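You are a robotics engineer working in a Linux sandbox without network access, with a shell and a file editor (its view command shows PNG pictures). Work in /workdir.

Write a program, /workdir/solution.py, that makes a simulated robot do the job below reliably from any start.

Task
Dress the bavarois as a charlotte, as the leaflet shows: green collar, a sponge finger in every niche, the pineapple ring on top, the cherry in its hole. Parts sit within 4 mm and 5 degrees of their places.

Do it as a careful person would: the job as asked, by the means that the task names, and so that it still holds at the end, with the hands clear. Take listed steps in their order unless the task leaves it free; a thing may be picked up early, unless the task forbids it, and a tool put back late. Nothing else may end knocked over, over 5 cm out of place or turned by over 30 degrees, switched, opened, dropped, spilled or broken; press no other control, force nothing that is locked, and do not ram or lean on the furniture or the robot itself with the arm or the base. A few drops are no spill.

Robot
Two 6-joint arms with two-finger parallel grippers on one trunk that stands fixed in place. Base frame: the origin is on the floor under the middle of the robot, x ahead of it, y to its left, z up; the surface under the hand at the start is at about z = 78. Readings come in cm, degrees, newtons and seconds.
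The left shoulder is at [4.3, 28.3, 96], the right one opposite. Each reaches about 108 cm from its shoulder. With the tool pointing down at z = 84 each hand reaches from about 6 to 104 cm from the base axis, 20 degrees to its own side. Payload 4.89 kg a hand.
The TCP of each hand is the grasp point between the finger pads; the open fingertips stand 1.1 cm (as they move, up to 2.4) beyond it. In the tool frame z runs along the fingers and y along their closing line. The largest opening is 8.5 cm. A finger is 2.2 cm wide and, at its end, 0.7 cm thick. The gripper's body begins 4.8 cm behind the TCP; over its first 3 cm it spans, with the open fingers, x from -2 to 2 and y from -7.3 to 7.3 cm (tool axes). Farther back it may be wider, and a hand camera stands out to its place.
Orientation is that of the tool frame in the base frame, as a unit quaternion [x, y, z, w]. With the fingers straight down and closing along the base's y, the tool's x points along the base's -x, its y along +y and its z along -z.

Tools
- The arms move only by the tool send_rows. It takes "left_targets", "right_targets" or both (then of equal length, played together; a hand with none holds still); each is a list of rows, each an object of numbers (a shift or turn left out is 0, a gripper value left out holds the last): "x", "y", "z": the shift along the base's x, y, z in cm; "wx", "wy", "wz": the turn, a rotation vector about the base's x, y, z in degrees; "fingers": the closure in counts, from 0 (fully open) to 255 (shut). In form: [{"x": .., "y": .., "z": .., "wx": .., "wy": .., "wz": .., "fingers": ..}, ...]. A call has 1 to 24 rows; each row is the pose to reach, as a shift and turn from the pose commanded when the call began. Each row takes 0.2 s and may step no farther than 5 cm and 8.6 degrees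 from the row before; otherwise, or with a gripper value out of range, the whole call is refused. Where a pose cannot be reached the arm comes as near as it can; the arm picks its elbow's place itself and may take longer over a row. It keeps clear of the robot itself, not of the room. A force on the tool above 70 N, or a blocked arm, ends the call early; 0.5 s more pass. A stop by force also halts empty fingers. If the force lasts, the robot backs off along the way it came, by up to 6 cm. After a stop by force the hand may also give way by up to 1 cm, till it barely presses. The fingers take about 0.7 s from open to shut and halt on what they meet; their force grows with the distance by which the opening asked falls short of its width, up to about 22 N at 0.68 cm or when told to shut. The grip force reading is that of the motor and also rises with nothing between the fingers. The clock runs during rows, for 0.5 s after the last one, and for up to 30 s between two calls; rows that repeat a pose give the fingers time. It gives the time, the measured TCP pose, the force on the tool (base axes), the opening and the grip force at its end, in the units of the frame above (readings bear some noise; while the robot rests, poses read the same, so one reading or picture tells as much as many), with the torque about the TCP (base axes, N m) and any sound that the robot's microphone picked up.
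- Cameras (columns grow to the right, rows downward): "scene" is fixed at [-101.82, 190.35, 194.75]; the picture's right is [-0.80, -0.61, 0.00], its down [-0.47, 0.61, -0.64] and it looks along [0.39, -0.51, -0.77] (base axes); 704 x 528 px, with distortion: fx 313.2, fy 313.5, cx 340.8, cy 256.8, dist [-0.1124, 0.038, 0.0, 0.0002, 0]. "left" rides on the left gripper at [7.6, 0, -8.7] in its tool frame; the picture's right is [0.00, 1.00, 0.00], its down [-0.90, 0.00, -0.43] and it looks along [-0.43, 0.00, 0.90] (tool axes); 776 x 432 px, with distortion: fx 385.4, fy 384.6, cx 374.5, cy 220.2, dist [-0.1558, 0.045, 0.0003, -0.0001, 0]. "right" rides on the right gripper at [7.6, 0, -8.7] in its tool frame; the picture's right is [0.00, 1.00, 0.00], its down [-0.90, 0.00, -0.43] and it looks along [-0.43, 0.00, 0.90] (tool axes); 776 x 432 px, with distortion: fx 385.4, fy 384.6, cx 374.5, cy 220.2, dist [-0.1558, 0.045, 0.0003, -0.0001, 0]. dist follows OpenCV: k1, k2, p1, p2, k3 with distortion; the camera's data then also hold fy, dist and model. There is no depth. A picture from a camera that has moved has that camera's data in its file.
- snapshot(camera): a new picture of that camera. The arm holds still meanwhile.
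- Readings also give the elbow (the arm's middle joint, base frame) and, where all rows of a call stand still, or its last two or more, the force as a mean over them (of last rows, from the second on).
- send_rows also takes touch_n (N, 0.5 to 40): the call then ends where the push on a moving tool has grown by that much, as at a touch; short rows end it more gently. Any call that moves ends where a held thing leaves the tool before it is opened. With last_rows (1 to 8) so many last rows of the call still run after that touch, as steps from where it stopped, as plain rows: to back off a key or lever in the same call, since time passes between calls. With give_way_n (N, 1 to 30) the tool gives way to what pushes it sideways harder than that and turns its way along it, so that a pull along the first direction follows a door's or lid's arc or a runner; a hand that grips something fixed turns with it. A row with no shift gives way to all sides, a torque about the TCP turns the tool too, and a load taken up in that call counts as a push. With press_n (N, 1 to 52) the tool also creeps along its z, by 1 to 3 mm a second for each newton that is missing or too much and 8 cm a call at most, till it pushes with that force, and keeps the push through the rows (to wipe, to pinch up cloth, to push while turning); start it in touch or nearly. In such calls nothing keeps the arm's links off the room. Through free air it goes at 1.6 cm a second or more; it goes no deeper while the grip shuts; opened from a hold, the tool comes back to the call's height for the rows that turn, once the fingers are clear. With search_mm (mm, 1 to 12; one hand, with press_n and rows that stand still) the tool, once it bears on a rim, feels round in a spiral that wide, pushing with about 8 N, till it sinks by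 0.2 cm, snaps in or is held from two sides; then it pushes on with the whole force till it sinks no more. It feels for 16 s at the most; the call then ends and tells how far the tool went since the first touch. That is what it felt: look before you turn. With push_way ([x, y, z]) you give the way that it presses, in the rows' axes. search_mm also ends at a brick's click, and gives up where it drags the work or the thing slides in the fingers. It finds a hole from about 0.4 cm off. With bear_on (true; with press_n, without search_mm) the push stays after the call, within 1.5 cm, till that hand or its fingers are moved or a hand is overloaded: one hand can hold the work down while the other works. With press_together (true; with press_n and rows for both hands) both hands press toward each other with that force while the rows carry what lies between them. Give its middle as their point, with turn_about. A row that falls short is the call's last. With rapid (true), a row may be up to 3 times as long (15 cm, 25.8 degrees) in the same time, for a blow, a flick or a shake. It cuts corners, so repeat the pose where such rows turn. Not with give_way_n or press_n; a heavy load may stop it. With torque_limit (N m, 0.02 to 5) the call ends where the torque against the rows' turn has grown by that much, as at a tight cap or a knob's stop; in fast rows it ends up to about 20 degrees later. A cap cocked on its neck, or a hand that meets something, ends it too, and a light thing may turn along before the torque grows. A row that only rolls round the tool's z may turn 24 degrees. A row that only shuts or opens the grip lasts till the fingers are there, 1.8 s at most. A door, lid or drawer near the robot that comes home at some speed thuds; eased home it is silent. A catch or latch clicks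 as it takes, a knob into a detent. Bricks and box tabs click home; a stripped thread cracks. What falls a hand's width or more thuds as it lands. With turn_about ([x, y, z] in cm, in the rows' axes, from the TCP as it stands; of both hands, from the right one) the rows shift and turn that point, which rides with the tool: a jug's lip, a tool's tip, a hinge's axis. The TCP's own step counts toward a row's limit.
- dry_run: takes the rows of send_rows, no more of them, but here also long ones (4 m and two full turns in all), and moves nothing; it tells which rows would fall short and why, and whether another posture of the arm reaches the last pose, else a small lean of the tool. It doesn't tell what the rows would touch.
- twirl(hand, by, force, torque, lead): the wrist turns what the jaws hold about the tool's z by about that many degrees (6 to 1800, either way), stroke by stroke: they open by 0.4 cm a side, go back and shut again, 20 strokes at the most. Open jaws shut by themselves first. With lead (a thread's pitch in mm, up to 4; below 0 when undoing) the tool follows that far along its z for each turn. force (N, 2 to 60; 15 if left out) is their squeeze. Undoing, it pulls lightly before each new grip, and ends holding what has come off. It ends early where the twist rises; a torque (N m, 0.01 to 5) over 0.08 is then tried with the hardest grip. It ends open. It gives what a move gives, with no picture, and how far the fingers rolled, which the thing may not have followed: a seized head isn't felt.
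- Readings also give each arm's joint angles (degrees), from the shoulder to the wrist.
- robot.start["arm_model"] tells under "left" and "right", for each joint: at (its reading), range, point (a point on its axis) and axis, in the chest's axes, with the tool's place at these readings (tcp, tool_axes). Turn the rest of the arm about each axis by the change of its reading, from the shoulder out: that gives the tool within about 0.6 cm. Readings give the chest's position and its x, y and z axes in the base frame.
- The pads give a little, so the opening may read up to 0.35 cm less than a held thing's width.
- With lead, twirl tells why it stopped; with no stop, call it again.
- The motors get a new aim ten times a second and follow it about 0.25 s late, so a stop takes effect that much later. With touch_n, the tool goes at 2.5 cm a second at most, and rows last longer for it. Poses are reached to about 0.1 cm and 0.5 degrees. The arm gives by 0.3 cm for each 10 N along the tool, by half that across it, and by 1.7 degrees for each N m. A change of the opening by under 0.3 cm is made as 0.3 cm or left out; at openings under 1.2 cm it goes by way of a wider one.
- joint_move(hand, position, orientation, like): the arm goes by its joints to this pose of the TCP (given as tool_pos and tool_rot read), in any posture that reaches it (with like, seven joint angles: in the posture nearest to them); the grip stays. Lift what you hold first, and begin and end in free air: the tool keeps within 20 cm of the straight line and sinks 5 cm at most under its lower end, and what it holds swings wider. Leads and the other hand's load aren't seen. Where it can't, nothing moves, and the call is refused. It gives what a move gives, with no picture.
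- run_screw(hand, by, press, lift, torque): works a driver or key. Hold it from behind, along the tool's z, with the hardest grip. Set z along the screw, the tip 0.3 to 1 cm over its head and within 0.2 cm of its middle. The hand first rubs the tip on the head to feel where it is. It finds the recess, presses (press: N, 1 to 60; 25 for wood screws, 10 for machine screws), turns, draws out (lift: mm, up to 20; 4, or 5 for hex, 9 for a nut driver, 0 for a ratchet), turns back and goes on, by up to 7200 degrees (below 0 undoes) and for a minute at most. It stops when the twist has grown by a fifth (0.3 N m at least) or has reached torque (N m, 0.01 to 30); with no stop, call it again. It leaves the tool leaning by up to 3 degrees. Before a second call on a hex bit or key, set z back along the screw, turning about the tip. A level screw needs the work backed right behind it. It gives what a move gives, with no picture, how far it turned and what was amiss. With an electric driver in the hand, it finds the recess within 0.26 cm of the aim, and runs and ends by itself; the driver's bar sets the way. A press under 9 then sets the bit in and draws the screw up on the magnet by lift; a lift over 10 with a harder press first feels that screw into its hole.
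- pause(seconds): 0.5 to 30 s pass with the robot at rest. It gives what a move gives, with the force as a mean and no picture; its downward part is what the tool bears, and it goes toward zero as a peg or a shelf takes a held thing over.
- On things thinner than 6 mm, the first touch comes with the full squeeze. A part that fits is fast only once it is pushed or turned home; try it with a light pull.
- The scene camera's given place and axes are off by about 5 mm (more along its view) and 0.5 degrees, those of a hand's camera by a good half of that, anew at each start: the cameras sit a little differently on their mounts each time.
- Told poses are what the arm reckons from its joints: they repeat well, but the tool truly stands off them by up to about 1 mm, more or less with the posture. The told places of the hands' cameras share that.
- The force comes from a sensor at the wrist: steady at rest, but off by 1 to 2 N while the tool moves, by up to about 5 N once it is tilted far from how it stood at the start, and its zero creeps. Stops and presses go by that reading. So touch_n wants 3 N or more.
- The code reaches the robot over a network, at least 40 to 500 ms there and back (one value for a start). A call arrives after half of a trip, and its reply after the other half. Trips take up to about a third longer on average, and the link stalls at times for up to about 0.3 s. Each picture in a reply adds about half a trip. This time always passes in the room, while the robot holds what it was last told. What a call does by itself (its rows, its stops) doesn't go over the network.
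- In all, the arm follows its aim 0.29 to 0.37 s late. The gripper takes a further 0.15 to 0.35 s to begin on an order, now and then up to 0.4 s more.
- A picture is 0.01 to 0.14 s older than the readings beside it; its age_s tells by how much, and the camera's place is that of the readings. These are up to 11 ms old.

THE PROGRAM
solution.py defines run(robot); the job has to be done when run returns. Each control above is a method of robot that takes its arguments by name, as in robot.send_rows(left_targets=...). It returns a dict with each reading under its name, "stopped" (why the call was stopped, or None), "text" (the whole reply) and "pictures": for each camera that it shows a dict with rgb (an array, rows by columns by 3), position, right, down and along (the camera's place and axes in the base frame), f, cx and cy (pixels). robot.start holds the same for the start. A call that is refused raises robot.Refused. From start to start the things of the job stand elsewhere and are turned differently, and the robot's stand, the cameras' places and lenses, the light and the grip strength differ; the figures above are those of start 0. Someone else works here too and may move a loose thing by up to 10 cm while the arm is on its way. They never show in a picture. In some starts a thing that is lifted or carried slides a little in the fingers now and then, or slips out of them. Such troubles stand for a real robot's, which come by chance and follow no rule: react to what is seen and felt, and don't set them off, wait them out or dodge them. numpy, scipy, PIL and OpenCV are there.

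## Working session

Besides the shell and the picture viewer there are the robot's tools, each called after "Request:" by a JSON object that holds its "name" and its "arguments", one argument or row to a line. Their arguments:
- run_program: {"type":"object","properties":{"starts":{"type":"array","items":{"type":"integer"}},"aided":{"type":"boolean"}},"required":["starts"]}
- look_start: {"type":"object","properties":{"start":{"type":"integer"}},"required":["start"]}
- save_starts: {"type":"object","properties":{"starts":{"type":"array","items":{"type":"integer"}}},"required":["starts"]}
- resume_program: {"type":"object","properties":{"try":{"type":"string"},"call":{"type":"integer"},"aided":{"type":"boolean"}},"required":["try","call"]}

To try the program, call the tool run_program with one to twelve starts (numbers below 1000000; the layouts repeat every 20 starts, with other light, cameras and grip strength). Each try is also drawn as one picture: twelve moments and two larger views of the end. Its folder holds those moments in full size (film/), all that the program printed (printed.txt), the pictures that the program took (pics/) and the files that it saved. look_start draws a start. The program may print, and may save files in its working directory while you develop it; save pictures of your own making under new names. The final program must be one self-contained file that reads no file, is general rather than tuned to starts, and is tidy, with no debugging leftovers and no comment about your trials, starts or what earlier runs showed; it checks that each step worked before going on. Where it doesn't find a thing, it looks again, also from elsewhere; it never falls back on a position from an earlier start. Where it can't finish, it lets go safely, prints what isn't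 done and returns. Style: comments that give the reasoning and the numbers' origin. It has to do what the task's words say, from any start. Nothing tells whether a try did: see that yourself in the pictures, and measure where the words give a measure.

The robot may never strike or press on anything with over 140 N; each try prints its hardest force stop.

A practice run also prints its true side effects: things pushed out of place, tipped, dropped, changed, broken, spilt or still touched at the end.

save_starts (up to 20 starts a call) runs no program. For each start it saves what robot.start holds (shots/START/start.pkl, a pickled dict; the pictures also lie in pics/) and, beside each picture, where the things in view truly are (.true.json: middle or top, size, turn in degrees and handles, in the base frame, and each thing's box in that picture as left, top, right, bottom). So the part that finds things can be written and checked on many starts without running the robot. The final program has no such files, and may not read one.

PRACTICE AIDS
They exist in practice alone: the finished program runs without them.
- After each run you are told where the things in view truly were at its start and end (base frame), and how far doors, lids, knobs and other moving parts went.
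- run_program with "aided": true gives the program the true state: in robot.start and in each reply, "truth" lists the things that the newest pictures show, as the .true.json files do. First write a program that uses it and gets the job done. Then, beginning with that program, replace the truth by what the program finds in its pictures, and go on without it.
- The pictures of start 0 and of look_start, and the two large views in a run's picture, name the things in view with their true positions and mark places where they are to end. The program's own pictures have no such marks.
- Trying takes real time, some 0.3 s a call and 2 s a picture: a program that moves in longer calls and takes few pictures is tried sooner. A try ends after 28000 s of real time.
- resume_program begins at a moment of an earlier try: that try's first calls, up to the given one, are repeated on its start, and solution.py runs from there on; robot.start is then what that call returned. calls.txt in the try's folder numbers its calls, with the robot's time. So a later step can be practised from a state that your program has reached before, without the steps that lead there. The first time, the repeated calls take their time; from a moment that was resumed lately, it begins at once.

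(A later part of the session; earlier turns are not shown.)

Request:
{"name": "run_program", "arguments": {
  "starts": [70,76,79,41,22,44,46,48,52,74,78,37],
  "aided": true
}}

```text
start 70: the program ran to its end; ended at 867 s after 497 calls; force stops 0; side effects: none; picture: runs/016_start70/film.png
truly, at the start (base frame, cm): bavarois dish middle [68.0, 4.9, 81.4], turned -92.0 degrees; sponge finger middle [61.7, 36.7, 83.0], turned -90.0 degrees; sponge finger middle [61.7, 32.1, 83.0], turned -90.0 degrees; sponge finger middle [61.7, 27.5, 83.0], turned -90.0 degrees; sponge finger middle [61.7, 22.9, 83.0], turned -90.0 degrees; sponge finger middle [61.7, 18.3, 83.0], turned -90.0 degrees; sponge finger middle [67.3, 36.7, 83.0], turned -90.0 degrees; sponge finger middle [67.3, 32.1, 83.0], turned -90.0 degrees; sponge finger middle [67.3, 27.5, 83.0], turned -90.0 degrees; sponge finger middle [67.3, 22.9, 83.0], turned -90.0 degrees; sponge finger middle [67.3, 18.3, 83.0], turned -90.0 degrees; green collar middle [56.8, -32.8, 79.9], turned 67.0 degrees; pineapple ring middle [73.9, -14.1, 79.3], turned -76.0 degrees; cocktail cherry middle [55.6, -11.1, 80.0], turned -130.0 degrees; garnish board middle [63.3, -24.4, 78.5], turned -92.0 degrees; biscuit holder middle [64.5, 27.5, 79.5], turned -90.0 degrees
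truly, at the end (base frame, cm): bavarois dish middle [68.0, 4.9, 81.4], turned -92.0 degrees; sponge finger middle [73.5, 6.4, 83.1], turned -74.0 degrees; sponge finger middle [68.1, 10.6, 83.1], turned -1.0 degrees; sponge finger middle [62.5, 7.0, 83.1], turned -110.0 degrees; sponge finger middle [62.4, 3.2, 83.1], turned -74.0 degrees; sponge finger middle [67.8, -0.9, 83.1], turned -2.0 degrees; sponge finger middle [73.4, 3.1, 83.1], turned -110.0 degrees; sponge finger middle [71.5, 9.4, 83.1], turned -38.0 degrees; sponge finger middle [73.5, 20.6, 78.6], turned -1.0 degrees; sponge finger middle [64.8, 9.7, 83.1], turned -145.0 degrees; green collar middle [67.9, 4.9, 81.9], turned 67.0 degrees; pineapple ring middle [68.0, 5.0, 85.5], turned -60.0 degrees; cocktail cherry middle [67.9, 5.0, 85.9], turned -131.0 degrees; biscuit holder middle [64.5, 27.5, 79.5], turned -90.0 degrees; garnish board middle [63.3, -24.4, 78.5], turned -92.0 degrees
truly, parts that move: kitchen scale tare button slides from 0 (shut) to 2 (open) mm: -0 at the start, -0 to -0 on the way, -0 at the end
sponge finger 6: the part does not go down to its seat
Putting back: the part does not go down to its seat
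sponge finger 10: the holder is empty
sponge finger 10: the holder is empty
sponge finger 10: the holder is empty
sponge finger 10: the holder is empty
Not done: sponge finger 10.

start 76: the program ran to its end; ended at 781 s after 396 calls; force stops 0; side effects: none; picture: runs/016_start76/film.png
truly, at the start (base frame, cm): bavarois dish middle [72.9, -0.2, 81.4], turned -86.0 degrees; sponge finger middle [66.7, 31.7, 83.0], turned -90.0 degrees; sponge finger middle [66.7, 27.1, 83.0], turned -90.0 degrees; sponge finger middle [66.7, 22.5, 83.0], turned -90.0 degrees; sponge finger middle [66.7, 17.9, 83.0], turned -90.0 degrees; sponge finger middle [66.7, 13.3, 83.0], turned -90.0 degrees; sponge finger middle [72.3, 31.7, 83.0], turned -90.0 degrees; sponge finger middle [72.3, 27.1, 83.0], turned -90.0 degrees; sponge finger middle [72.3, 22.5, 83.0], turned -90.0 degrees; sponge finger middle [72.3, 17.9, 83.0], turned -90.0 degrees; sponge finger middle [72.3, 13.3, 83.0], turned -90.0 degrees; green collar middle [62.2, -40.6, 79.8], turned -35.0 degrees; pineapple ring middle [72.9, -18.0, 79.6], turned -58.0 degrees; cocktail cherry middle [57.8, -27.6, 79.0], turned -150.0 degrees; biscuit holder middle [69.5, 22.5, 79.5], turned -90.0 degrees; garnish board middle [67.5, -27.7, 78.5], turned -84.0 degrees
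truly, at the end (base frame, cm): bavarois dish middle [72.9, -0.1, 81.4], turned -86.0 degrees; sponge finger middle [78.6, -1.5, 83.1], turned -104.0 degrees; sponge finger middle [75.9, 4.7, 83.1], turned -32.0 degrees; sponge finger middle [69.2, 4.3, 83.1], turned -140.0 degrees; sponge finger middle [67.3, -2.3, 83.1], turned -68.0 degrees; sponge finger middle [69.7, -5.1, 83.1], turned -32.0 degrees; sponge finger middle [73.3, -5.9, 83.1], turned -177.0 degrees; sponge finger middle [76.7, -4.5, 83.1], turned -140.0 degrees; sponge finger middle [78.2, 2.1, 83.1], turned -68.0 degrees; sponge finger middle [72.5, 5.7, 83.1], turned -176.0 degrees; sponge finger middle [67.3, 1.3, 83.1], turned -104.0 degrees; green collar middle [72.9, -0.1, 81.9], turned -36.0 degrees; pineapple ring middle [72.8, -0.1, 85.5], turned -58.0 degrees; cocktail cherry middle [73.0, -0.1, 85.9], turned -152.0 degrees; garnish board middle [67.5, -27.7, 78.5], turned -84.0 degrees; biscuit holder middle [69.5, 22.5, 79.5], turned -90.0 degrees
truly, parts that move: kitchen scale tare button slides from 0 (shut) to 2 (open) mm: -0 at the start, -0 to -0 on the way, -0 at the end; blender speed dial turns from 0 (shut) to 135 (open) degrees: 0 at the start, 0 to 0 on the way, 0 at the end
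All parts are on the charlotte.

start 79: the program ran to its end; ended at 683 s after 402 calls; force stops 0; side effects: none; picture: runs/016_start79/film.png
truly, at the start (base frame, cm): bavarois dish middle [59.6, -5.6, 81.4], turned -86.0 degrees; sponge finger middle [51.7, 26.7, 83.0], turned -90.0 degrees; sponge finger middle [51.7, 22.1, 83.0], turned -90.0 degrees; sponge finger middle [51.7, 17.5, 83.0], turned -90.0 degrees; sponge finger middle [51.7, 12.9, 83.0], turned -90.0 degrees; sponge finger middle [51.7, 8.3, 83.0], turned -90.0 degrees; sponge finger middle [57.3, 26.7, 83.0], turned -90.0 degrees; sponge finger middle [57.3, 22.1, 83.0], turned -90.0 degrees; sponge finger middle [57.3, 17.5, 83.0], turned -90.0 degrees; sponge finger middle [57.3, 12.9, 83.0], turned -90.0 degrees; sponge finger middle [57.3, 8.3, 83.0], turned -90.0 degrees; green collar middle [56.9, -40.8, 80.1], turned 71.0 degrees; pineapple ring middle [44.0, -18.0, 79.3], turned 94.0 degrees; cocktail cherry middle [41.3, -31.5, 79.0], turned 70.0 degrees; biscuit holder middle [54.5, 17.5, 79.5], turned -90.0 degrees; garnish board middle [54.0, -32.5, 78.5], turned -90.0 degrees
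truly, at the end (base frame, cm): bavarois dish middle [59.6, -5.5, 81.4], turned -86.0 degrees; sponge finger middle [63.5, -9.9, 83.1], turned -139.0 degrees; sponge finger middle [65.0, -3.3, 83.1], turned -68.0 degrees; sponge finger middle [55.9, -1.1, 83.1], turned -140.0 degrees; sponge finger middle [54.2, -7.6, 83.1], turned -68.0 degrees; sponge finger middle [56.5, -10.4, 83.1], turned -32.0 degrees; sponge finger middle [60.0, -11.3, 83.1], turned -176.0 degrees; sponge finger middle [65.3, -6.8, 83.1], turned -104.0 degrees; sponge finger middle [62.6, -0.6, 83.1], turned -32.0 degrees; sponge finger middle [59.2, 0.3, 83.1], turned -175.0 degrees; sponge finger middle [53.8, -4.2, 83.1], turned -103.0 degrees; green collar middle [59.6, -5.6, 81.9], turned 71.0 degrees; pineapple ring middle [59.5, -5.5, 85.5], turned 95.0 degrees; cocktail cherry middle [59.7, -5.5, 85.9], turned 70.0 degrees; garnish board middle [54.0, -32.5, 78.5], turned -90.0 degrees; biscuit holder middle [54.5, 17.5, 79.5], turned -90.0 degrees
truly, parts that move: kitchen scale tare button slides from 0 (shut) to 2 (open) mm: -0 at the start, -0 to -0 on the way, -0 at the end; blender speed dial turns from 0 (shut) to 135 (open) degrees: 0 at the start, 0 to 0 on the way, 0 at the end
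All parts are on the charlotte.

start 41: the program ran to its end; ended at 738 s after 396 calls; force stops 0; side effects: none; picture: runs/016_start41/film.png
truly, at the start (base frame, cm): bavarois dish middle [63.7, -2.9, 81.4], turned -93.0 degrees; sponge finger middle [57.4, 31.6, 83.0], turned -95.0 degrees; sponge finger middle [57.0, 27.0, 83.0], turned -95.0 degrees; sponge finger middle [56.6, 22.5, 83.0], turned -95.0 degrees; sponge finger middle [56.2, 17.9, 83.0], turned -95.0 degrees; sponge finger middle [55.8, 13.3, 83.0], turned -95.0 degrees; sponge finger middle [62.9, 31.2, 83.0], turned -95.0 degrees; sponge finger middle [62.6, 26.6, 83.0], turned -95.0 degrees; sponge finger middle [62.2, 22.0, 83.0], turned -95.0 degrees; sponge finger middle [61.8, 17.4, 83.0], turned -95.0 degrees; sponge finger middle [61.4, 12.8, 83.0], turned -95.0 degrees; green collar middle [56.5, -42.1, 80.1], turned -37.0 degrees; pineapple ring middle [62.6, -21.7, 79.6], turned -96.0 degrees; cocktail cherry middle [46.2, 2.8, 79.0], turned -44.0 degrees; garnish board middle [58.2, -30.1, 78.5], turned -96.0 degrees; kitchen scale tare button middle [75.4, 26.5, 79.9], slid to -0.0 (shut 0.0, open 0.2)
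truly, at the end (base frame, cm): bavarois dish middle [63.7, -2.9, 81.4], turned -93.0 degrees; sponge finger middle [66.9, -7.8, 83.1], turned -147.0 degrees; sponge finger middle [69.3, -1.3, 83.1], turned -74.0 degrees; sponge finger middle [64.0, 2.8, 83.1], turned -2.0 degrees; sponge finger middle [58.3, -0.9, 83.1], turned -111.0 degrees; sponge finger middle [60.1, -7.4, 83.1], turned -38.0 degrees; sponge finger middle [63.5, -8.7, 83.1], turned -2.0 degrees; sponge finger middle [69.2, -5.0, 83.1], turned -111.0 degrees; sponge finger middle [67.3, 1.7, 83.1], turned -38.0 degrees; sponge finger middle [60.6, 2.0, 83.1], turned -146.0 degrees; sponge finger middle [58.2, -4.4, 83.1], turned -75.0 degrees; green collar middle [63.7, -3.0, 81.9], turned -36.0 degrees; pineapple ring middle [63.7, -2.9, 85.5], turned -96.0 degrees; cocktail cherry middle [63.6, -2.9, 85.9], turned -45.0 degrees; garnish board middle [58.2, -30.1, 78.5], turned -96.0 degrees; biscuit holder middle [59.4, 22.2, 79.5], turned -95.0 degrees
truly, parts that move: kitchen scale tare button slides from 0 (shut) to 2 (open) mm: -0 at the start, -0 to -0 on the way, -0 at the end; blender speed dial turns from 0 (shut) to 135 (open) degrees: 0 at the start, 0 to 0 on the way, 0 at the end; pulse button slides from 0 (shut) to 3 (open) mm: -0 at the start, -0 to -0 on the way, -0 at the end
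All parts are on the charlotte.

start 22: the program ran to its end; ended at 271 s after 148 calls; force stops 0; side effects: none; picture: runs/016_start22/film.png
truly, at the start (base frame, cm): bavarois dish middle [71.0, -1.9, 81.4], turned -85.0 degrees; sponge finger middle [66.7, 31.7, 83.0], turned -90.0 degrees; sponge finger middle [66.7, 27.1, 83.0], turned -90.0 degrees; sponge finger middle [66.7, 22.5, 83.0], turned -90.0 degrees; sponge finger middle [66.7, 17.9, 83.0], turned -90.0 degrees; sponge finger middle [66.7, 13.3, 83.0], turned -90.0 degrees; sponge finger middle [72.3, 31.7, 83.0], turned -90.0 degrees; sponge finger middle [72.3, 27.1, 83.0], turned -90.0 degrees; sponge finger middle [72.3, 22.5, 83.0], turned -90.0 degrees; sponge finger middle [72.3, 17.9, 83.0], turned -90.0 degrees; sponge finger middle [72.3, 13.3, 83.0], turned -90.0 degrees; green collar middle [66.4, -40.1, 80.1], turned -37.0 degrees; pineapple ring middle [79.6, -20.8, 79.2], turned 164.0 degrees; cocktail cherry middle [57.4, -20.5, 79.0], turned 6.0 degrees; biscuit holder middle [69.5, 22.5, 79.5], turned -90.0 degrees; garnish board middle [68.9, -28.9, 78.5], turned -91.0 degrees
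truly, at the end (base frame, cm): bavarois dish middle [71.0, -1.9, 81.4], turned -85.0 degrees; sponge finger middle [66.7, 31.7, 83.0], turned -90.0 degrees; sponge finger middle [66.7, 27.1, 83.0], turned -90.0 degrees; sponge finger middle [66.7, 22.5, 83.0], turned -90.0 degrees; sponge finger middle [66.7, 17.9, 83.0], turned -90.0 degrees; sponge finger middle [66.7, 13.3, 83.0], turned -90.0 degrees; sponge finger middle [72.3, 31.7, 83.0], turned -90.0 degrees; sponge finger middle [72.3, 27.1, 83.0], turned -90.0 degrees; sponge finger middle [72.3, 22.5, 83.0], turned -90.0 degrees; sponge finger middle [72.3, 17.9, 83.0], turned -90.0 degrees; sponge finger middle [72.3, 13.3, 83.0], turned -90.0 degrees; green collar middle [66.4, -40.1, 80.1], turned -37.0 degrees; pineapple ring middle [79.6, -20.8, 79.2], turned 164.0 degrees; cocktail cherry middle [57.4, -20.5, 79.0], turned 6.0 degrees; garnish board middle [68.9, -28.9, 78.5], turned -91.0 degrees; biscuit holder middle [69.5, 22.5, 79.5], turned -90.0 degrees
truly, parts that move: kitchen scale tare button slides from 0 (shut) to 2 (open) mm: -0 at the start, -0 to -0 on the way, -0 at the end; blender speed dial turns from 0 (shut) to 135 (open) degrees: 0 at the start, 0 to 0 on the way, 0 at the end
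collar: the collar is not between the jaws
collar: the collar is not between the jaws
collar: the collar is not between the jaws
collar: the collar is not between the jaws
collar: the collar is not between the jaws
Not done: collar, pineapple ring, cherry, sponge finger 1, sponge finger 2, sponge finger 3, sponge finger 4, sponge finger 5, sponge finger 6, sponge finger 7, sponge finger 8, sponge finger 9, sponge finger 10.

start 44: the program ran to its end; ended at 712 s after 406 calls; force stops 0; side effects: none; picture: runs/016_start44/film.png
truly, at the start (base frame, cm): bavarois dish middle [58.5, -6.5, 81.4], turned -90.0 degrees; sponge finger middle [51.7, 26.7, 83.0], turned -90.0 degrees; sponge finger middle [51.7, 22.1, 83.0], turned -90.0 degrees; sponge finger middle [51.7, 17.5, 83.0], turned -90.0 degrees; sponge finger middle [51.7, 12.9, 83.0], turned -90.0 degrees; sponge finger middle [51.7, 8.3, 83.0], turned -90.0 degrees; sponge finger middle [57.3, 26.7, 83.0], turned -90.0 degrees; sponge finger middle [57.3, 22.1, 83.0], turned -90.0 degrees; sponge finger middle [57.3, 17.5, 83.0], turned -90.0 degrees; sponge finger middle [57.3, 12.9, 83.0], turned -90.0 degrees; sponge finger middle [57.3, 8.3, 83.0], turned -90.0 degrees; green collar middle [47.6, -37.4, 80.1], turned 180.0 degrees; pineapple ring middle [54.9, -24.0, 79.6], turned 95.0 degrees; cocktail cherry middle [46.5, -10.7, 79.0], turned 55.0 degrees; garnish board middle [51.1, -35.0, 78.5], turned -88.0 degrees; biscuit holder middle [54.5, 17.5, 79.5], turned -90.0 degrees
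truly, at the end (base frame, cm): bavarois dish middle [58.5, -6.5, 81.4], turned -90.0 degrees; sponge finger middle [62.0, -11.2, 83.1], turned -144.0 degrees; sponge finger middle [64.1, -4.7, 83.1], turned -72.0 degrees; sponge finger middle [55.2, -1.8, 83.1], turned -145.0 degrees; sponge finger middle [53.1, -8.2, 83.1], turned -72.0 degrees; sponge finger middle [55.1, -11.2, 83.1], turned -36.0 degrees; sponge finger middle [58.5, -12.2, 83.1], turned 0.0 degrees; sponge finger middle [64.1, -8.3, 83.1], turned -109.0 degrees; sponge finger middle [61.9, -1.8, 83.1], turned -36.0 degrees; sponge finger middle [58.6, -0.7, 83.1], turned 0.0 degrees; sponge finger middle [52.9, -4.6, 83.1], turned -108.0 degrees; green collar middle [58.5, -6.6, 81.9], turned 180.0 degrees; pineapple ring middle [58.5, -6.5, 85.5], turned 95.0 degrees; cocktail cherry middle [58.4, -6.5, 85.9], turned 55.0 degrees; garnish board middle [51.1, -35.0, 78.5], turned -88.0 degrees; biscuit holder middle [54.5, 17.5, 79.5], turned -90.0 degrees
truly, parts that move: blender speed dial turns from 0 (shut) to 135 (open) degrees: 0 at the start, 0 to 0 on the way, 0 at the end; kitchen scale tare button slides from 0 (shut) to 2 (open) mm: -0 at the start, -0 to -0 on the way, -0 at the end
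All parts are on the charlotte.

start 46: the program ran to its end; ended at 780 s after 413 calls; force stops 0; side effects: none; picture: runs/016_start46/film.png
truly, at the start (base frame, cm): bavarois dish middle [56.9, 4.4, 81.4], turned -88.0 degrees; sponge finger middle [51.9, 36.4, 83.0], turned -91.0 degrees; sponge finger middle [51.8, 31.8, 83.0], turned -91.0 degrees; sponge finger middle [51.8, 27.2, 83.0], turned -91.0 degrees; sponge finger middle [51.7, 22.6, 83.0], turned -91.0 degrees; sponge finger middle [51.6, 18.0, 83.0], turned -91.0 degrees; sponge finger middle [57.5, 36.3, 83.0], turned -91.0 degrees; sponge finger middle [57.4, 31.7, 83.0], turned -91.0 degrees; sponge finger middle [57.4, 27.1, 83.0], turned -91.0 degrees; sponge finger middle [57.3, 22.5, 83.0], turned -91.0 degrees; sponge finger middle [57.2, 17.9, 83.0], turned -91.0 degrees; green collar middle [59.1, -32.4, 80.1], turned -135.0 degrees; pineapple ring middle [60.8, -13.2, 79.6], turned -47.0 degrees; cocktail cherry middle [42.8, 8.0, 79.0], turned -83.0 degrees; biscuit holder middle [54.6, 27.2, 79.5], turned -91.0 degrees; kitchen scale tare button middle [70.4, 31.5, 79.9], slid to -0.0 (shut 0.0, open 0.2)
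truly, at the end (base frame, cm): bavarois dish middle [56.9, 4.7, 81.4], turned -88.0 degrees; sponge finger middle [60.5, 0.3, 83.1], turned -142.0 degrees; sponge finger middle [62.3, 6.6, 83.1], turned -70.0 degrees; sponge finger middle [56.8, 10.4, 83.1], turned -178.0 degrees; sponge finger middle [51.4, 6.4, 83.1], turned -106.0 degrees; sponge finger middle [53.6, -0.1, 83.1], turned -34.0 degrees; sponge finger middle [57.2, -1.1, 83.1], turned -178.0 degrees; sponge finger middle [62.5, 3.2, 83.1], turned -106.0 degrees; sponge finger middle [60.1, 9.5, 83.1], turned -34.0 degrees; sponge finger middle [53.4, 9.4, 83.1], turned -142.0 degrees; sponge finger middle [51.4, 2.7, 83.1], turned -70.0 degrees; green collar middle [57.0, 4.7, 81.9], turned -135.0 degrees; pineapple ring middle [56.9, 4.7, 85.5], turned -47.0 degrees; biscuit holder middle [54.6, 27.2, 79.5], turned -91.0 degrees; garnish board middle [55.9, -22.9, 78.5], turned -81.0 degrees
truly, parts that move: kitchen scale tare button slides from 0 (shut) to 2 (open) mm: -0 at the start, -0 to -0 on the way, -0 at the end; blender speed dial turns from 0 (shut) to 135 (open) degrees: 0 at the start, 0 to 0 on the way, 0 at the end
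All parts are on the charlotte.

start 48: the program ran to its end; ended at 813 s after 397 calls; force stops 0; side effects: none; picture: runs/016_start48/film.png
truly, at the start (base frame, cm): bavarois dish middle [63.3, -11.7, 81.4], turned -88.0 degrees; sponge finger middle [56.7, 21.7, 83.0], turned -90.0 degrees; sponge finger middle [56.7, 17.1, 83.0], turned -90.0 degrees; sponge finger middle [56.7, 12.5, 83.0], turned -90.0 degrees; sponge finger middle [56.7, 7.9, 83.0], turned -90.0 degrees; sponge finger middle [56.7, 3.3, 83.0], turned -90.0 degrees; sponge finger middle [62.3, 21.7, 83.0], turned -90.0 degrees; sponge finger middle [62.3, 17.1, 83.0], turned -90.0 degrees; sponge finger middle [62.3, 12.5, 83.0], turned -90.0 degrees; sponge finger middle [62.3, 7.9, 83.0], turned -90.0 degrees; sponge finger middle [62.3, 3.3, 83.0], turned -90.0 degrees; green collar middle [66.1, -45.5, 80.1], turned 101.0 degrees; pineapple ring middle [67.9, -28.9, 79.6], turned -119.0 degrees; cocktail cherry middle [49.8, -14.6, 79.0], turned 148.0 degrees; kitchen scale tare button middle [75.4, 16.5, 79.9], slid to -0.0 (shut 0.0, open 0.2); biscuit holder middle [59.5, 12.5, 79.5], turned -90.0 degrees
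truly, at the end (base frame, cm): bavarois dish middle [63.3, -11.6, 81.4], turned -88.0 degrees; sponge finger middle [69.0, -13.4, 83.1], turned -106.0 degrees; sponge finger middle [66.6, -6.9, 83.1], turned -34.0 degrees; sponge finger middle [59.9, -7.1, 83.1], turned -142.0 degrees; sponge finger middle [57.9, -13.5, 83.1], turned -70.0 degrees; sponge finger middle [60.1, -16.5, 83.1], turned -35.0 degrees; sponge finger middle [63.5, -17.4, 83.1], turned -179.0 degrees; sponge finger middle [66.9, -16.2, 83.1], turned -143.0 degrees; sponge finger middle [68.8, -9.7, 83.1], turned -70.0 degrees; sponge finger middle [63.2, -5.8, 83.1], turned -179.0 degrees; sponge finger middle [57.8, -9.9, 83.1], turned -106.0 degrees; green collar middle [63.3, -11.7, 81.9], turned 102.0 degrees; pineapple ring middle [63.3, -11.7, 85.5], turned -119.0 degrees; cocktail cherry middle [63.4, -11.7, 85.9], turned 149.0 degrees; garnish board middle [61.5, -38.6, 78.5], turned -84.0 degrees; biscuit holder middle [59.5, 12.5, 79.5], turned -90.0 degrees
truly, parts that move: kitchen scale tare button slides from 0 (shut) to 2 (open) mm: -0 at the start, -0 to -0 on the way, -0 at the end
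All parts are on the charlotte.

start 52: the program ran to its end; ended at 758 s after 424 calls; force stops 0; side effects: none; picture: runs/016_start52/film.png
truly, at the start (base frame, cm): bavarois dish middle [62.2, -10.0, 81.4], turned -88.0 degrees; sponge finger middle [56.7, 21.7, 83.0], turned -90.0 degrees; sponge finger middle [56.7, 17.1, 83.0], turned -90.0 degrees; sponge finger middle [56.7, 12.5, 83.0], turned -90.0 degrees; sponge finger middle [56.7, 7.9, 83.0], turned -90.0 degrees; sponge finger middle [56.7, 3.3, 83.0], turned -90.0 degrees; sponge finger middle [62.3, 21.7, 83.0], turned -90.0 degrees; sponge finger middle [62.3, 17.1, 83.0], turned -90.0 degrees; sponge finger middle [62.3, 12.5, 83.0], turned -90.0 degrees; sponge finger middle [62.3, 7.9, 83.0], turned -90.0 degrees; sponge finger middle [62.3, 3.3, 83.0], turned -90.0 degrees; green collar middle [65.5, -54.2, 79.8], turned -178.0 degrees; pineapple ring middle [67.3, -38.8, 79.6], turned -21.0 degrees; cocktail cherry middle [48.8, -8.1, 79.0], turned -101.0 degrees; biscuit holder middle [59.5, 12.5, 79.5], turned -90.0 degrees; kitchen scale tare button middle [75.4, 16.5, 79.9], slid to -0.0 (shut 0.0, open 0.2)
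truly, at the end (base frame, cm): bavarois dish middle [62.2, -9.9, 81.4], turned -88.0 degrees; sponge finger middle [67.7, -11.5, 83.1], turned -106.0 degrees; sponge finger middle [65.5, -5.1, 83.1], turned -36.0 degrees; sponge finger middle [58.7, -5.2, 83.1], turned -142.0 degrees; sponge finger middle [56.9, -11.9, 83.1], turned -70.0 degrees; sponge finger middle [59.1, -14.7, 83.1], turned -35.0 degrees; sponge finger middle [62.5, -15.6, 83.1], turned -179.0 degrees; sponge finger middle [65.8, -14.4, 83.1], turned -142.0 degrees; sponge finger middle [67.8, -8.0, 83.1], turned -70.0 degrees; sponge finger middle [62.1, -4.1, 83.1], turned -178.0 degrees; sponge finger middle [56.6, -8.3, 83.1], turned -106.0 degrees; green collar middle [62.3, -10.0, 81.9], turned -178.0 degrees; pineapple ring middle [62.2, -9.9, 85.5], turned -23.0 degrees; cocktail cherry middle [62.3, -9.9, 85.9], turned -100.0 degrees; garnish board middle [61.0, -40.0, 78.5], turned -88.0 degrees; biscuit holder middle [59.5, 12.5, 79.5], turned -90.0 degrees
truly, parts that move: kitchen scale tare button slides from 0 (shut) to 2 (open) mm: -0 at the start, -0 to -0 on the way, -0 at the end; blender speed dial turns from 0 (shut) to 135 (open) degrees: 0 at the start, 0 to 0 on the way, 0 at the end; pulse button slides from 0 (shut) to 3 (open) mm: -0 at the start, -0 to -0 on the way, -0 at the end
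pineapple ring: the pineapple ring is no longer where it was
All parts are on the charlotte.

start 74: the program ran to its end; ended at 941 s after 458 calls; force stops 0; side effects: none; picture: runs/016_start74/film.png
truly, at the start (base frame, cm): bavarois dish middle [65.9, -12.5, 81.4], turned -92.0 degrees; sponge finger middle [61.8, 23.1, 83.0], turned -91.0 degrees; sponge finger middle [61.7, 18.5, 83.0], turned -91.0 degrees; sponge finger middle [61.6, 13.9, 83.0], turned -91.0 degrees; sponge finger middle [61.5, 9.3, 83.0], turned -91.0 degrees; sponge finger middle [61.3, 4.7, 83.0], turned -91.0 degrees; sponge finger middle [67.4, 23.0, 83.0], turned -91.0 degrees; sponge finger middle [67.3, 18.4, 83.0], turned -91.0 degrees; sponge finger middle [67.2, 13.8, 83.0], turned -91.0 degrees; sponge finger middle [67.1, 9.2, 83.0], turned -91.0 degrees; sponge finger middle [66.9, 4.6, 83.0], turned -91.0 degrees; green collar middle [69.1, -43.5, 80.1], turned 166.0 degrees; pineapple ring middle [66.3, -29.1, 79.6], turned -84.0 degrees; cocktail cherry middle [51.8, -36.0, 79.0], turned 71.0 degrees; biscuit holder middle [64.4, 13.9, 79.5], turned -91.0 degrees; kitchen scale tare button middle [80.4, 16.5, 79.9], slid to -0.0 (shut 0.0, open 0.2)
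truly, at the end (base frame, cm): bavarois dish middle [65.9, -12.3, 81.4], turned -92.0 degrees; sponge finger middle [71.6, -10.7, 83.1], turned -74.0 degrees; sponge finger middle [66.2, -6.6, 83.1], turned -2.0 degrees; sponge finger middle [60.5, -10.4, 83.1], turned -110.0 degrees; sponge finger middle [62.4, -16.9, 83.1], turned -38.0 degrees; sponge finger middle [69.2, -17.0, 83.1], turned -146.0 degrees; sponge finger middle [65.8, -18.1, 83.1], turned -2.0 degrees; sponge finger middle [71.4, -14.3, 83.1], turned -110.0 degrees; sponge finger middle [69.6, -7.7, 83.1], turned -38.0 degrees; sponge finger middle [62.7, -7.5, 83.1], turned -146.0 degrees; sponge finger middle [60.4, -13.9, 83.1], turned -74.0 degrees; green collar middle [65.9, -12.4, 81.9], turned 166.0 degrees; pineapple ring middle [65.9, -12.3, 85.5], turned -83.0 degrees; cocktail cherry middle [66.0, -12.4, 85.9], turned 64.0 degrees; garnish board middle [63.7, -38.2, 78.5], turned -84.0 degrees
truly, parts that move: kitchen scale tare button slides from 0 (shut) to 2 (open) mm: -0 at the start, -0 to -0 on the way, -0 at the end
All parts are on the charlotte.

start 78: the program ran to its end; ended at 805 s after 432 calls; force stops 0; side effects: none; picture: runs/016_start78/film.png
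truly, at the start (base frame, cm): bavarois dish middle [73.2, -1.8, 81.4], turned -92.0 degrees; sponge finger middle [67.0, 30.9, 83.0], turned -93.0 degrees; sponge finger middle [66.7, 26.3, 83.0], turned -93.0 degrees; sponge finger middle [66.5, 21.7, 83.0], turned -93.0 degrees; sponge finger middle [66.3, 17.1, 83.0], turned -93.0 degrees; sponge finger middle [66.1, 12.6, 83.0], turned -93.0 degrees; sponge finger middle [72.6, 30.7, 83.0], turned -93.0 degrees; sponge finger middle [72.3, 26.1, 83.0], turned -93.0 degrees; sponge finger middle [72.1, 21.5, 83.0], turned -93.0 degrees; sponge finger middle [71.9, 16.9, 83.0], turned -93.0 degrees; sponge finger middle [71.6, 12.3, 83.0], turned -93.0 degrees; green collar middle [69.3, -41.2, 80.1], turned 51.0 degrees; pineapple ring middle [75.5, -18.7, 79.6], turned 18.0 degrees; cocktail cherry middle [79.4, -26.5, 79.0], turned -20.0 degrees; biscuit holder middle [69.3, 21.6, 79.5], turned -93.0 degrees; garnish board middle [69.0, -27.5, 78.5], turned -90.0 degrees
truly, at the end (base frame, cm): bavarois dish middle [73.3, -1.6, 81.4], turned -92.0 degrees; sponge finger middle [78.7, -3.4, 83.1], turned -109.0 degrees; sponge finger middle [76.7, 2.9, 83.1], turned -37.0 degrees; sponge finger middle [70.0, 3.3, 83.1], turned -145.0 degrees; sponge finger middle [67.6, -3.3, 83.1], turned -74.0 degrees; sponge finger middle [69.6, -6.2, 83.1], turned -38.0 degrees; sponge finger middle [73.1, -7.4, 83.1], turned -1.0 degrees; sponge finger middle [76.6, -6.2, 83.1], turned -145.0 degrees; sponge finger middle [78.8, -0.1, 83.1], turned -74.0 degrees; sponge finger middle [73.5, 4.1, 83.1], turned -1.0 degrees; sponge finger middle [67.7, 0.4, 83.1], turned -110.0 degrees; green collar middle [73.3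, -1.6, 81.9], turned 51.0 degrees; pineapple ring middle [73.3, -1.5, 85.5], turned 17.0 degrees; garnish board middle [69.0, -27.5, 78.5], turned -90.0 degrees; biscuit holder middle [69.3, 21.6, 79.5], turned -93.0 degrees
truly, parts that move: kitchen scale tare button slides from 0 (shut) to 2 (open) mm: -0 at the start, -0 to -0 on the way, -0 at the end; blender speed dial turns from 0 (shut) to 135 (open) degrees: 0 at the start, 0 to 0 on the way, 0 at the end
cherry: the cherry is no longer where it was
All parts are on the charlotte.

start 37: the program ran to its end; ended at 886 s after 406 calls; force stops 0; side effects: none; picture: runs/016_start37/film.png
truly, at the start (base frame, cm): bavarois dish middle [71.0, -4.7, 81.4], turned -90.0 degrees; sponge finger middle [68.1, 28.2, 83.0], turned -100.0 degrees; sponge finger middle [67.3, 23.7, 83.0], turned -100.0 degrees; sponge finger middle [66.6, 19.2, 83.0], turned -100.0 degrees; sponge finger middle [65.8, 14.6, 83.0], turned -100.0 degrees; sponge finger middle [65.0, 10.1, 83.0], turned -100.0 degrees; sponge finger middle [73.6, 27.3, 83.0], turned -100.0 degrees; sponge finger middle [72.9, 22.8, 83.0], turned -100.0 degrees; sponge finger middle [72.1, 18.2, 83.0], turned -100.0 degrees; sponge finger middle [71.3, 13.7, 83.0], turned -100.0 degrees; sponge finger middle [70.6, 9.1, 83.0], turned -100.0 degrees; green collar middle [70.8, -43.0, 80.0], turned -39.0 degrees; pineapple ring middle [80.1, -20.8, 79.3], turned -4.0 degrees; cocktail cherry middle [57.1, -30.4, 79.0], turned -129.0 degrees; garnish board middle [69.5, -30.6, 78.5], turned -94.0 degrees; biscuit holder middle [69.3, 18.7, 79.5], turned -100.0 degrees
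truly, at the end (base frame, cm): bavarois dish middle [71.0, -4.5, 81.4], turned -90.0 degrees; sponge finger middle [74.4, -9.3, 83.1], turned -144.0 degrees; sponge finger middle [76.6, -2.8, 83.1], turned -72.0 degrees; sponge finger middle [71.2, 1.1, 83.1], turned 0.0 degrees; sponge finger middle [65.6, -6.3, 83.1], turned -73.0 degrees; sponge finger middle [67.6, -9.3, 83.1], turned -36.0 degrees; sponge finger middle [71.0, -10.3, 83.1], turned 0.0 degrees; sponge finger middle [76.5, -6.3, 83.1], turned -108.0 degrees; sponge finger middle [74.5, 0.1, 83.1], turned -36.0 degrees; sponge finger middle [67.8, 0.1, 83.1], turned -144.0 degrees; sponge finger middle [65.5, -2.7, 83.1], turned -108.0 degrees; green collar middle [71.0, -4.5, 81.9], turned -41.0 degrees; pineapple ring middle [71.1, -4.5, 85.5], turned 11.0 degrees; cocktail cherry middle [71.0, -4.4, 85.9], turned -129.0 degrees; garnish board middle [69.5, -30.6, 78.5], turned -94.0 degrees
truly, parts that move: kitchen scale tare button slides from 0 (shut) to 2 (open) mm: -0 at the start, -0 to -0 on the way, -0 at the end; blender speed dial turns from 0 (shut) to 135 (open) degrees: 0 at the start, 0 to 0 on the way, 0 at the end
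All parts are on the charlotte.
```

```bash
cd /workdir && grep -h VERDICT runs/016_*/log.txt | cut -c1-150; grep -n "setback" runs/016_start70/log.txt | head -3; awk '/niche 4/{f=1} f' runs/016_start70/log.txt | cut -c1-235 | head -62; echo; sed -n 1,14p runs/016_start22/log.txt | cut -c1-220
```

```text
 271.1 VERDICT collar 38.52/8 e ring 21.70/10 cherry 24.05/180 fingers 10 max off/yaw/tilt [28.13 85.    0.  ]
 885.5 VERDICT collar 0.00/0 e ring 0.10/0 cherry 0.10/0 fingers 10 max off/yaw/tilt [0.25 1.   0.  ]
 737.7 VERDICT collar 0.10/0 e ring 0.00/0 cherry 0.10/0 fingers 10 max off/yaw/tilt [0.15 1.   0.  ]
 711.9 VERDICT collar 0.10/0 e ring 0.00/0 cherry 0.10/0 fingers 10 max off/yaw/tilt [0.19 1.   0.  ]
 779.9 VERDICT collar 0.10/0 e ring 0.00/0 cherry 0.10/0 fingers 10 max off/yaw/tilt [0.18 0.   0.  ]
 813.0 VERDICT collar 0.10/0 e ring 0.10/0 cherry 0.14/0 fingers 10 max off/yaw/tilt [0.28 1.   0.  ]
 758.4 VERDICT collar 0.14/0 e ring 0.00/0 cherry 0.10/0 fingers 10 max off/yaw/tilt [0.21 2.   0.  ]
 866.5 VERDICT collar 0.10/0 e ring 0.10/0 cherry 0.14/0 fingers 10 max off/yaw/tilt [12.16  1.   90.  ]
 940.7 VERDICT collar 0.10/0 e ring 0.00/0 cherry 0.14/0 fingers 10 max off/yaw/tilt [0.18 0.   0.  ]
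 780.9 VERDICT collar 0.00/0 e ring 0.10/0 cherry 0.10/0 fingers 10 max off/yaw/tilt [0.28 1.   0.  ]
 805.3 VERDICT collar 0.00/0 e ring 0.10/0 cherry 0.14/0 fingers 10 max off/yaw/tilt [0.21 1.   0.  ]
 683.1 VERDICT collar 0.10/0 e ring 0.10/0 cherry 0.10/0 fingers 10 max off/yaw/tilt [0.24 1.   0.  ]
122: 464.1 #58 setback sponge finger 6 the part does not go down to its seat 
199: 681.7 #79 setback sponge finger 10 the holder is empty 
211: 696.0 #81 setback sponge finger 10 the holder is empty 
 394.9 #55 niche 4 11 0.38 
 398.8 #56 holder check fit([64.43 27.47 78.  ] yaw -89.7 tilt 0.0 sup 1.00 n 45) 0.03  [err [-0.07 -0.03] yaw -90.0 tilt 0]
 398.8 #56 slot 7 fit([67.21 22.9  83.05] yaw -90.0 tilt 0.6 sup 1.00 n 37)  [err [-0.09 -0.    0.05] yaw -90.0 tilt 0]
 403.8    call left 1 221 [67.24, 22.87, 87.83] w 1.2 f 1.2 F [-1.1, -0.2, 0.9]  
 406.7    call left 1 222 [67.24, 22.87, 87.83] w 1.2 f 3.8 F [-0.8, -0.1, 0.8]  
 406.7 #56 took left(w 1.2 f 3.8) sponge finger 
 413.7 #57 in hand left(w 1.2 f 3.3) sponge finger fit([68.58 10.68 92.4 ] yaw -1.7 tilt 0.8 sup 0.81 n 48) P([-0.   0.   4.8] ax [ 0. -0. -1.]) P([-0.5   0.04  5.48] ax [-0.   -0.01 -1.  ]) [0.65, 0.73, 0.81, 0.84]  [err [ 0.48 -0.02 
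 413.7 #57 track 1v fit([67.9   4.95 78.01] yaw -91.5 tilt 0.0 sup 0.99 n 88)  [err [-0.1   0.05] yaw -92.0 tilt 0]
 419.1 #58 track 1v fit([67.95  4.92 78.01] yaw -91.4 tilt 0.0 sup 0.97 n 75)  [err [-0.05  0.02] yaw -92.0 tilt 0]
 423.0    call left 15 None [67.64, 10.67, 89.79] w 1.2 f 3.4 F [-1.1, 0.0, 0.4] stopped in row 9 (left hand): the force on the tool changed by as much as w 
 423.0 #58 lowered left(w 1.2 f 3.4) (0, 0) [ 0.07 -0.03  1.15] 
 427.1    call left 15 None [67.4, 10.77, 89.76] w 1.2 f 2.8 F [-0.3, -0.6, 1.3] stopped in row 9 (left hand): the force on the tool changed by as much as w 
 427.1 #58 lowered left(w 1.2 f 2.8) (0.15, 0) [-0.02  0.06  1.12] 
 431.2    call left 15 None [67.72, 10.67, 89.74] w 1.2 f 3.0 F [-0.7, -0.3, 0.6] stopped in row 10 (left hand): the force on the tool changed by as much as  
 431.2 #58 lowered left(w 1.2 f 3.0) (-0.15, 0) [ 0.   -0.03  1.09] 
 435.3    call left 14 None [67.61, 10.84, 89.72] w 1.2 f 3.3 F [-0.7, -0.2, 0.8] stopped in row 9 (left hand): the force on the tool changed by as much as w 
 435.3 #58 lowered left(w 1.2 f 3.3) (0, 0.15) [ 0.04 -0.01  1.08] 
 439.3    call left 14 None [67.59, 10.61, 89.69] w 1.2 f 3.8 F [-0.6, 0.1, 2.0] stopped in row 9 (left hand): the force on the tool changed by as much as w 
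 439.3 #58 lowered left(w 1.2 f 3.8) (0, -0.15) [0.02 0.06 1.04] 
 443.4    call left 15 None [67.25, 10.61, 89.73] w 1.2 f 3.7 F [-0.9, -0.1, 1.5] stopped in row 9 (left hand): the force on the tool changed by as much as w 
 443.4 #58 lowered left(w 1.2 f 3.7) (0.3, 0) [-0.02 -0.1   1.09] 
 447.4    call left 14 None [67.83, 10.75, 89.68] w 1.2 f 3.5 F [-0.4, -0.1, 1.3] stopped in row 9 (left hand): the force on the tool changed by as much as w 
 447.4 #58 lowered left(w 1.2 f 3.5) (-0.3, 0) [-0.04  0.05  1.03] 
 451.6    call left 15 None [67.42, 10.9, 89.67] w 1.2 f 3.8 F [-0.6, -0.3, 1.6] stopped in row 10 (left hand): the force on the tool changed by as much as  
 451.6 #58 lowered left(w 1.2 f 3.8) (0.2, 0.15) [0.05 0.04 1.03] 
 455.7    call left 15 None [67.76, 10.81, 89.65] w 1.2 f 3.2 F [-0.5, 0.0, 1.4] stopped in row 9 (left hand): the force on the tool changed by as much as w 
 455.7 #58 lowered left(w 1.2 f 3.2) (-0.2, 0.15) [-0.01 -0.04  1.01] 
 459.9    call left 15 None [67.41, 10.6, 89.68] w 1.2 f 3.6 F [-0.7, 0.1, 1.0] stopped in row 10 (left hand): the force on the tool changed by as much as  
 459.9 #58 lowered left(w 1.2 f 3.6) (0.2, -0.15) [0.04 0.04 1.03] 
 464.1    call left 15 None [67.75, 10.59, 89.67] w 1.2 f 3.1 F [-1.0, 0.1, 0.4] stopped in row 10 (left hand): the force on the tool changed by as much as  
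 464.1 #58 lowered left(w 1.2 f 3.1) (-0.2, -0.15) [-0.02  0.04  1.02] 
 464.1 #58 setback sponge finger 6 the part does not go down to its seat 
 475.9    call left 18 None [67.25, 22.79, 89.93] w 1.2 f 4.3 F [-0.6, 0.3, 0.9] stopped in row 8 (left hand): the force on the tool changed by as much as w 
 475.9 #58 lowered left(w 1.2 f 4.3) (0, 0) [ 0.02 -0.08  2.08] 
 479.5    call left 18 None [67.22, 23.04, 89.85] w 1.2 f 3.6 F [-0.7, -0.3, 0.6] stopped in row 8 (left hand): the force on the tool changed by as much as w 
 479.5 #58 lowered left(w 1.2 f 3.6) (0.15, 0) [-0.    0.02  2.  ] 
 483.3    call left 17 None [67.22, 22.77, 89.81] w 1.2 f 3.0 F [-0.4, -0.2, 1.1] stopped in row 8 (left hand): the force on the tool changed by as much as w 
 483.3 #58 lowered left(w 1.2 f 3.0) (-0.15, 0) [-0.01  0.05  1.96] 
 487.1    call left 18 None [67.42, 22.85, 89.78] w 1.2 f 3.2 F [-0.4, -0.7, 0.9] stopped in row 8 (left hand): the force on the tool changed by as much as w 
 487.1 #58 lowered left(w 1.2 f 3.2) (0, 0.15) [ 0.04 -0.03  1.93] 
 490.6    call left 17 None [67.03, 22.89, 89.92] w 1.2 f 3.8 F [-0.6, -0.1, 0.7] stopped in row 7 (left hand): the force on the tool changed by as much as w 
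 490.6 #58 lowered left(w 1.2 f 3.8) (0, -0.15) [-0.05  0.02  2.07] 
 494.3    call left 18 None [67.27, 23.15, 89.77] w 1.2 f 3.4 F [-0.8, -0.7, 1.0] stopped in row 8 (left hand): the force on the tool changed by as much as w 
 494.3 #58 lowered left(w 1.2 f 3.4) (0.3, 0) [ 0.05 -0.02  1.92] 
 498.2    call left 18 None [67.21, 22.55, 89.71] w 1.2 f 3.7 F [-0.7, -0.1, 0.8] stopped in row 8 (left hand): the force on the tool changed by as much as w 
 498.2 #58 lowered left(w 1.2 f 3.7) (-0.3, 0) [-0.02 -0.02  1.86] 
 502.0    call left 18 None [67.38, 23.07, 89.76] w 1.2 f 3.5 F [-0.7, -0.8, 1.6] stopped in row 8 (left hand): the force on the tool changed by as much as w 
 502.0 #58 lowered left(w 1.2 f 3.5) (0.2, 0.15) [ 0.01 -0.01  1.91] 
 505.8    call left 17 None [67.36, 22.61, 89.7] w 1.2 f 3.6 F [-1.1, -0.7, 0.8] stopped in row 8 (left hand): the force on the tool changed by as much as w 
 505.8 #58 lowered left(w 1.2 f 3.6) (-0.2, 0.15) [-0.02 -0.07  1.85] 
 509.5    call left 17 None [67.07, 23.18, 89.88] w 1.2 f 3.3 F [-0.8, -0.4, 0.3] stopped in row 7 (left hand): the force on the tool changed by as much as w 
 509.5 #58 lowered left(w 1.2 f 3.3) (0.2, -0.15) [-0.    0.11  2.03] 
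 513.2    call left 17 None [67.11, 22.64, 89.81] w 1.2 f 4.1 F [-0.6, -0.3, 1.4] stopped in row 7 (left hand): the force on the tool changed by as much as w 
 513.2 #58 lowered left(w 1.2 f 4.1) (-0.2, -0.15) [ 0.03 -0.03  1.96] 
 527.4 #60 holder left(w 8.48 f 0.1) fit([64.42 27.47 78.01] yaw -89.8 tilt 0.0 sup 1.00 n 230)  [err [-0.08 -0.03] yaw -90.0 tilt 0]
 527.4 #60 slot 0 fit([61.65 36.66 83.06] yaw -89.6 tilt 0.5 sup 0.00 n 2)  [err [-0.05  9.16  0.06] yaw -90.0 tilt 0]
 527.4 #60 slot 1 fit([67.21 36.67 83.06] yaw -89.7 tilt 0.1 sup 0.00 n 0)  [err [5.51 9.17 0.06] yaw -90.0 tilt 0]
 527.4 #60 slot 2 fit([61.62 32.08 83.06] yaw -89.8 tilt 0.2 sup 0.00 n 7)  [err [-0.08  4.58  0.06] yaw -90.0 tilt 0]
 527.4 #60 slot 3 fit([67.21 32.07 83.06] yaw -89.8 tilt 0.2 sup 0.00 n 1)  [err [5.51 4.57 0.06] yaw -90.0 tilt 0]
 527.4 #60 slot 4 fit([61.59 27.45 83.06] yaw -89.1 tilt 0.5 sup 1.00 n 55)  [err [-0.11 -0.05  0.06] yaw -90.0 tilt 0]
 527.4 #60 slot 5 fit([67.24 27.49 83.06] yaw -89.9 tilt 0.3 sup 0.03 n 4)  [err [ 5.54 -0.01  0.06] yaw -90.0 tilt 0]
 527.4 #60 slot 6 fit([61.63 22.88 83.06] yaw -89.4 tilt 0.1 sup 0.96 n 62)  [err [-0.07 -0.02  0.06] yaw -90.0 tilt 0]

  31.9 #5 bearings dish P([70.91 -1.6  78.  ] ax [0. 0. 1.]) -84 holder P([69.12 21.61 78.  ] ax [0. 0. 1.]) -90 collar [ 66.4  -39.75  79.6 ] pineapple ring [ 79.35 -20.85  79.1 ] cherry [ 57.3 -19.8  79.5]
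  75.3 #11 calibrate left(w 8.52 f 0.1) fit([70.97 -2.12 77.99] yaw -85.0 tilt 0.0 sup 0.94 n 909)  [err [-0.03 -0.22] yaw -85.0 tilt 0] mount [0.3  0.17 0.03] [-0.25  0.24 -0.11]
 113.3 #17 calibrate right(w 8.52 f 0.1) fit([71.13 -1.89 77.99] yaw -84.6 tilt 0.0 sup 0.92 n 918)  [err [0.13 0.01] yaw -85.0 tilt 0] mount [-0.46  0.03 -0.3 ] [-0.49  0.1  -0.11]
 129.9 #20 measure collar fit([ 66.57 -40.04  79.79] yaw -0.0 tilt 10.2 sup 0.71 n 227)  [err [ 0.17  0.06 -0.31] yaw -37.0 tilt 8]
 129.9 #20 board fit([ 68.92 -29.03  77.98] yaw 89.0 tilt 0.0 sup 0.95 n 305)  [err [ 0.02 -0.13] yaw -91.0 tilt 0]
 134.6 #21 check collar fit([ 66.46 -40.14  79.78] yaw -0.0 tilt 10.2 sup 0.84 n 97) 0.15  [err [ 0.06 -0.04 -0.32] yaw -37.0 tilt 8]
 138.8 #22 check collar fit([ 66.39 -40.29  79.79] yaw -0.0 tilt 10.2 sup 0.90 n 93) 0.30  [err [-0.01 -0.19 -0.31] yaw -37.0 tilt 8]
 138.8 #22 setback collar the collar is not between the jaws 
 160.2 #25 measure collar fit([ 66.56 -40.02  79.82] yaw -0.4 tilt 10.6 sup 0.68 n 224)  [err [ 0.16  0.08 -0.28] yaw -37.0 tilt 8]
 160.2 #25 board fit([ 68.93 -29.02  77.98] yaw 89.0 tilt 0.0 sup 0.95 n 309)  [err [ 0.03 -0.12] yaw -91.0 tilt 0]
 164.8 #26 check collar fit([ 66.37 -40.25  79.82] yaw -0.4 tilt 10.6 sup 0.92 n 106) 0.30  [err [-0.03 -0.15 -0.28] yaw -37.0 tilt 8]
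 169.0 #27 check collar fit([ 66.35 -40.32  79.8 ] yaw -0.4 tilt 10.6 sup 0.89 n 94) 0.36  [err [-0.05 -0.22 -0.3 ] yaw -37.0 tilt 8]
 169.0 #27 setback collar the collar is not between the jaws 
 190.4 #30 measure collar fit([ 66.58 -40.04  79.82] yaw -1.6 tilt 10.4 sup 0.71 n 226)  [err [ 0.18  0.06 -0.28] yaw -37.0 tilt 8]
```

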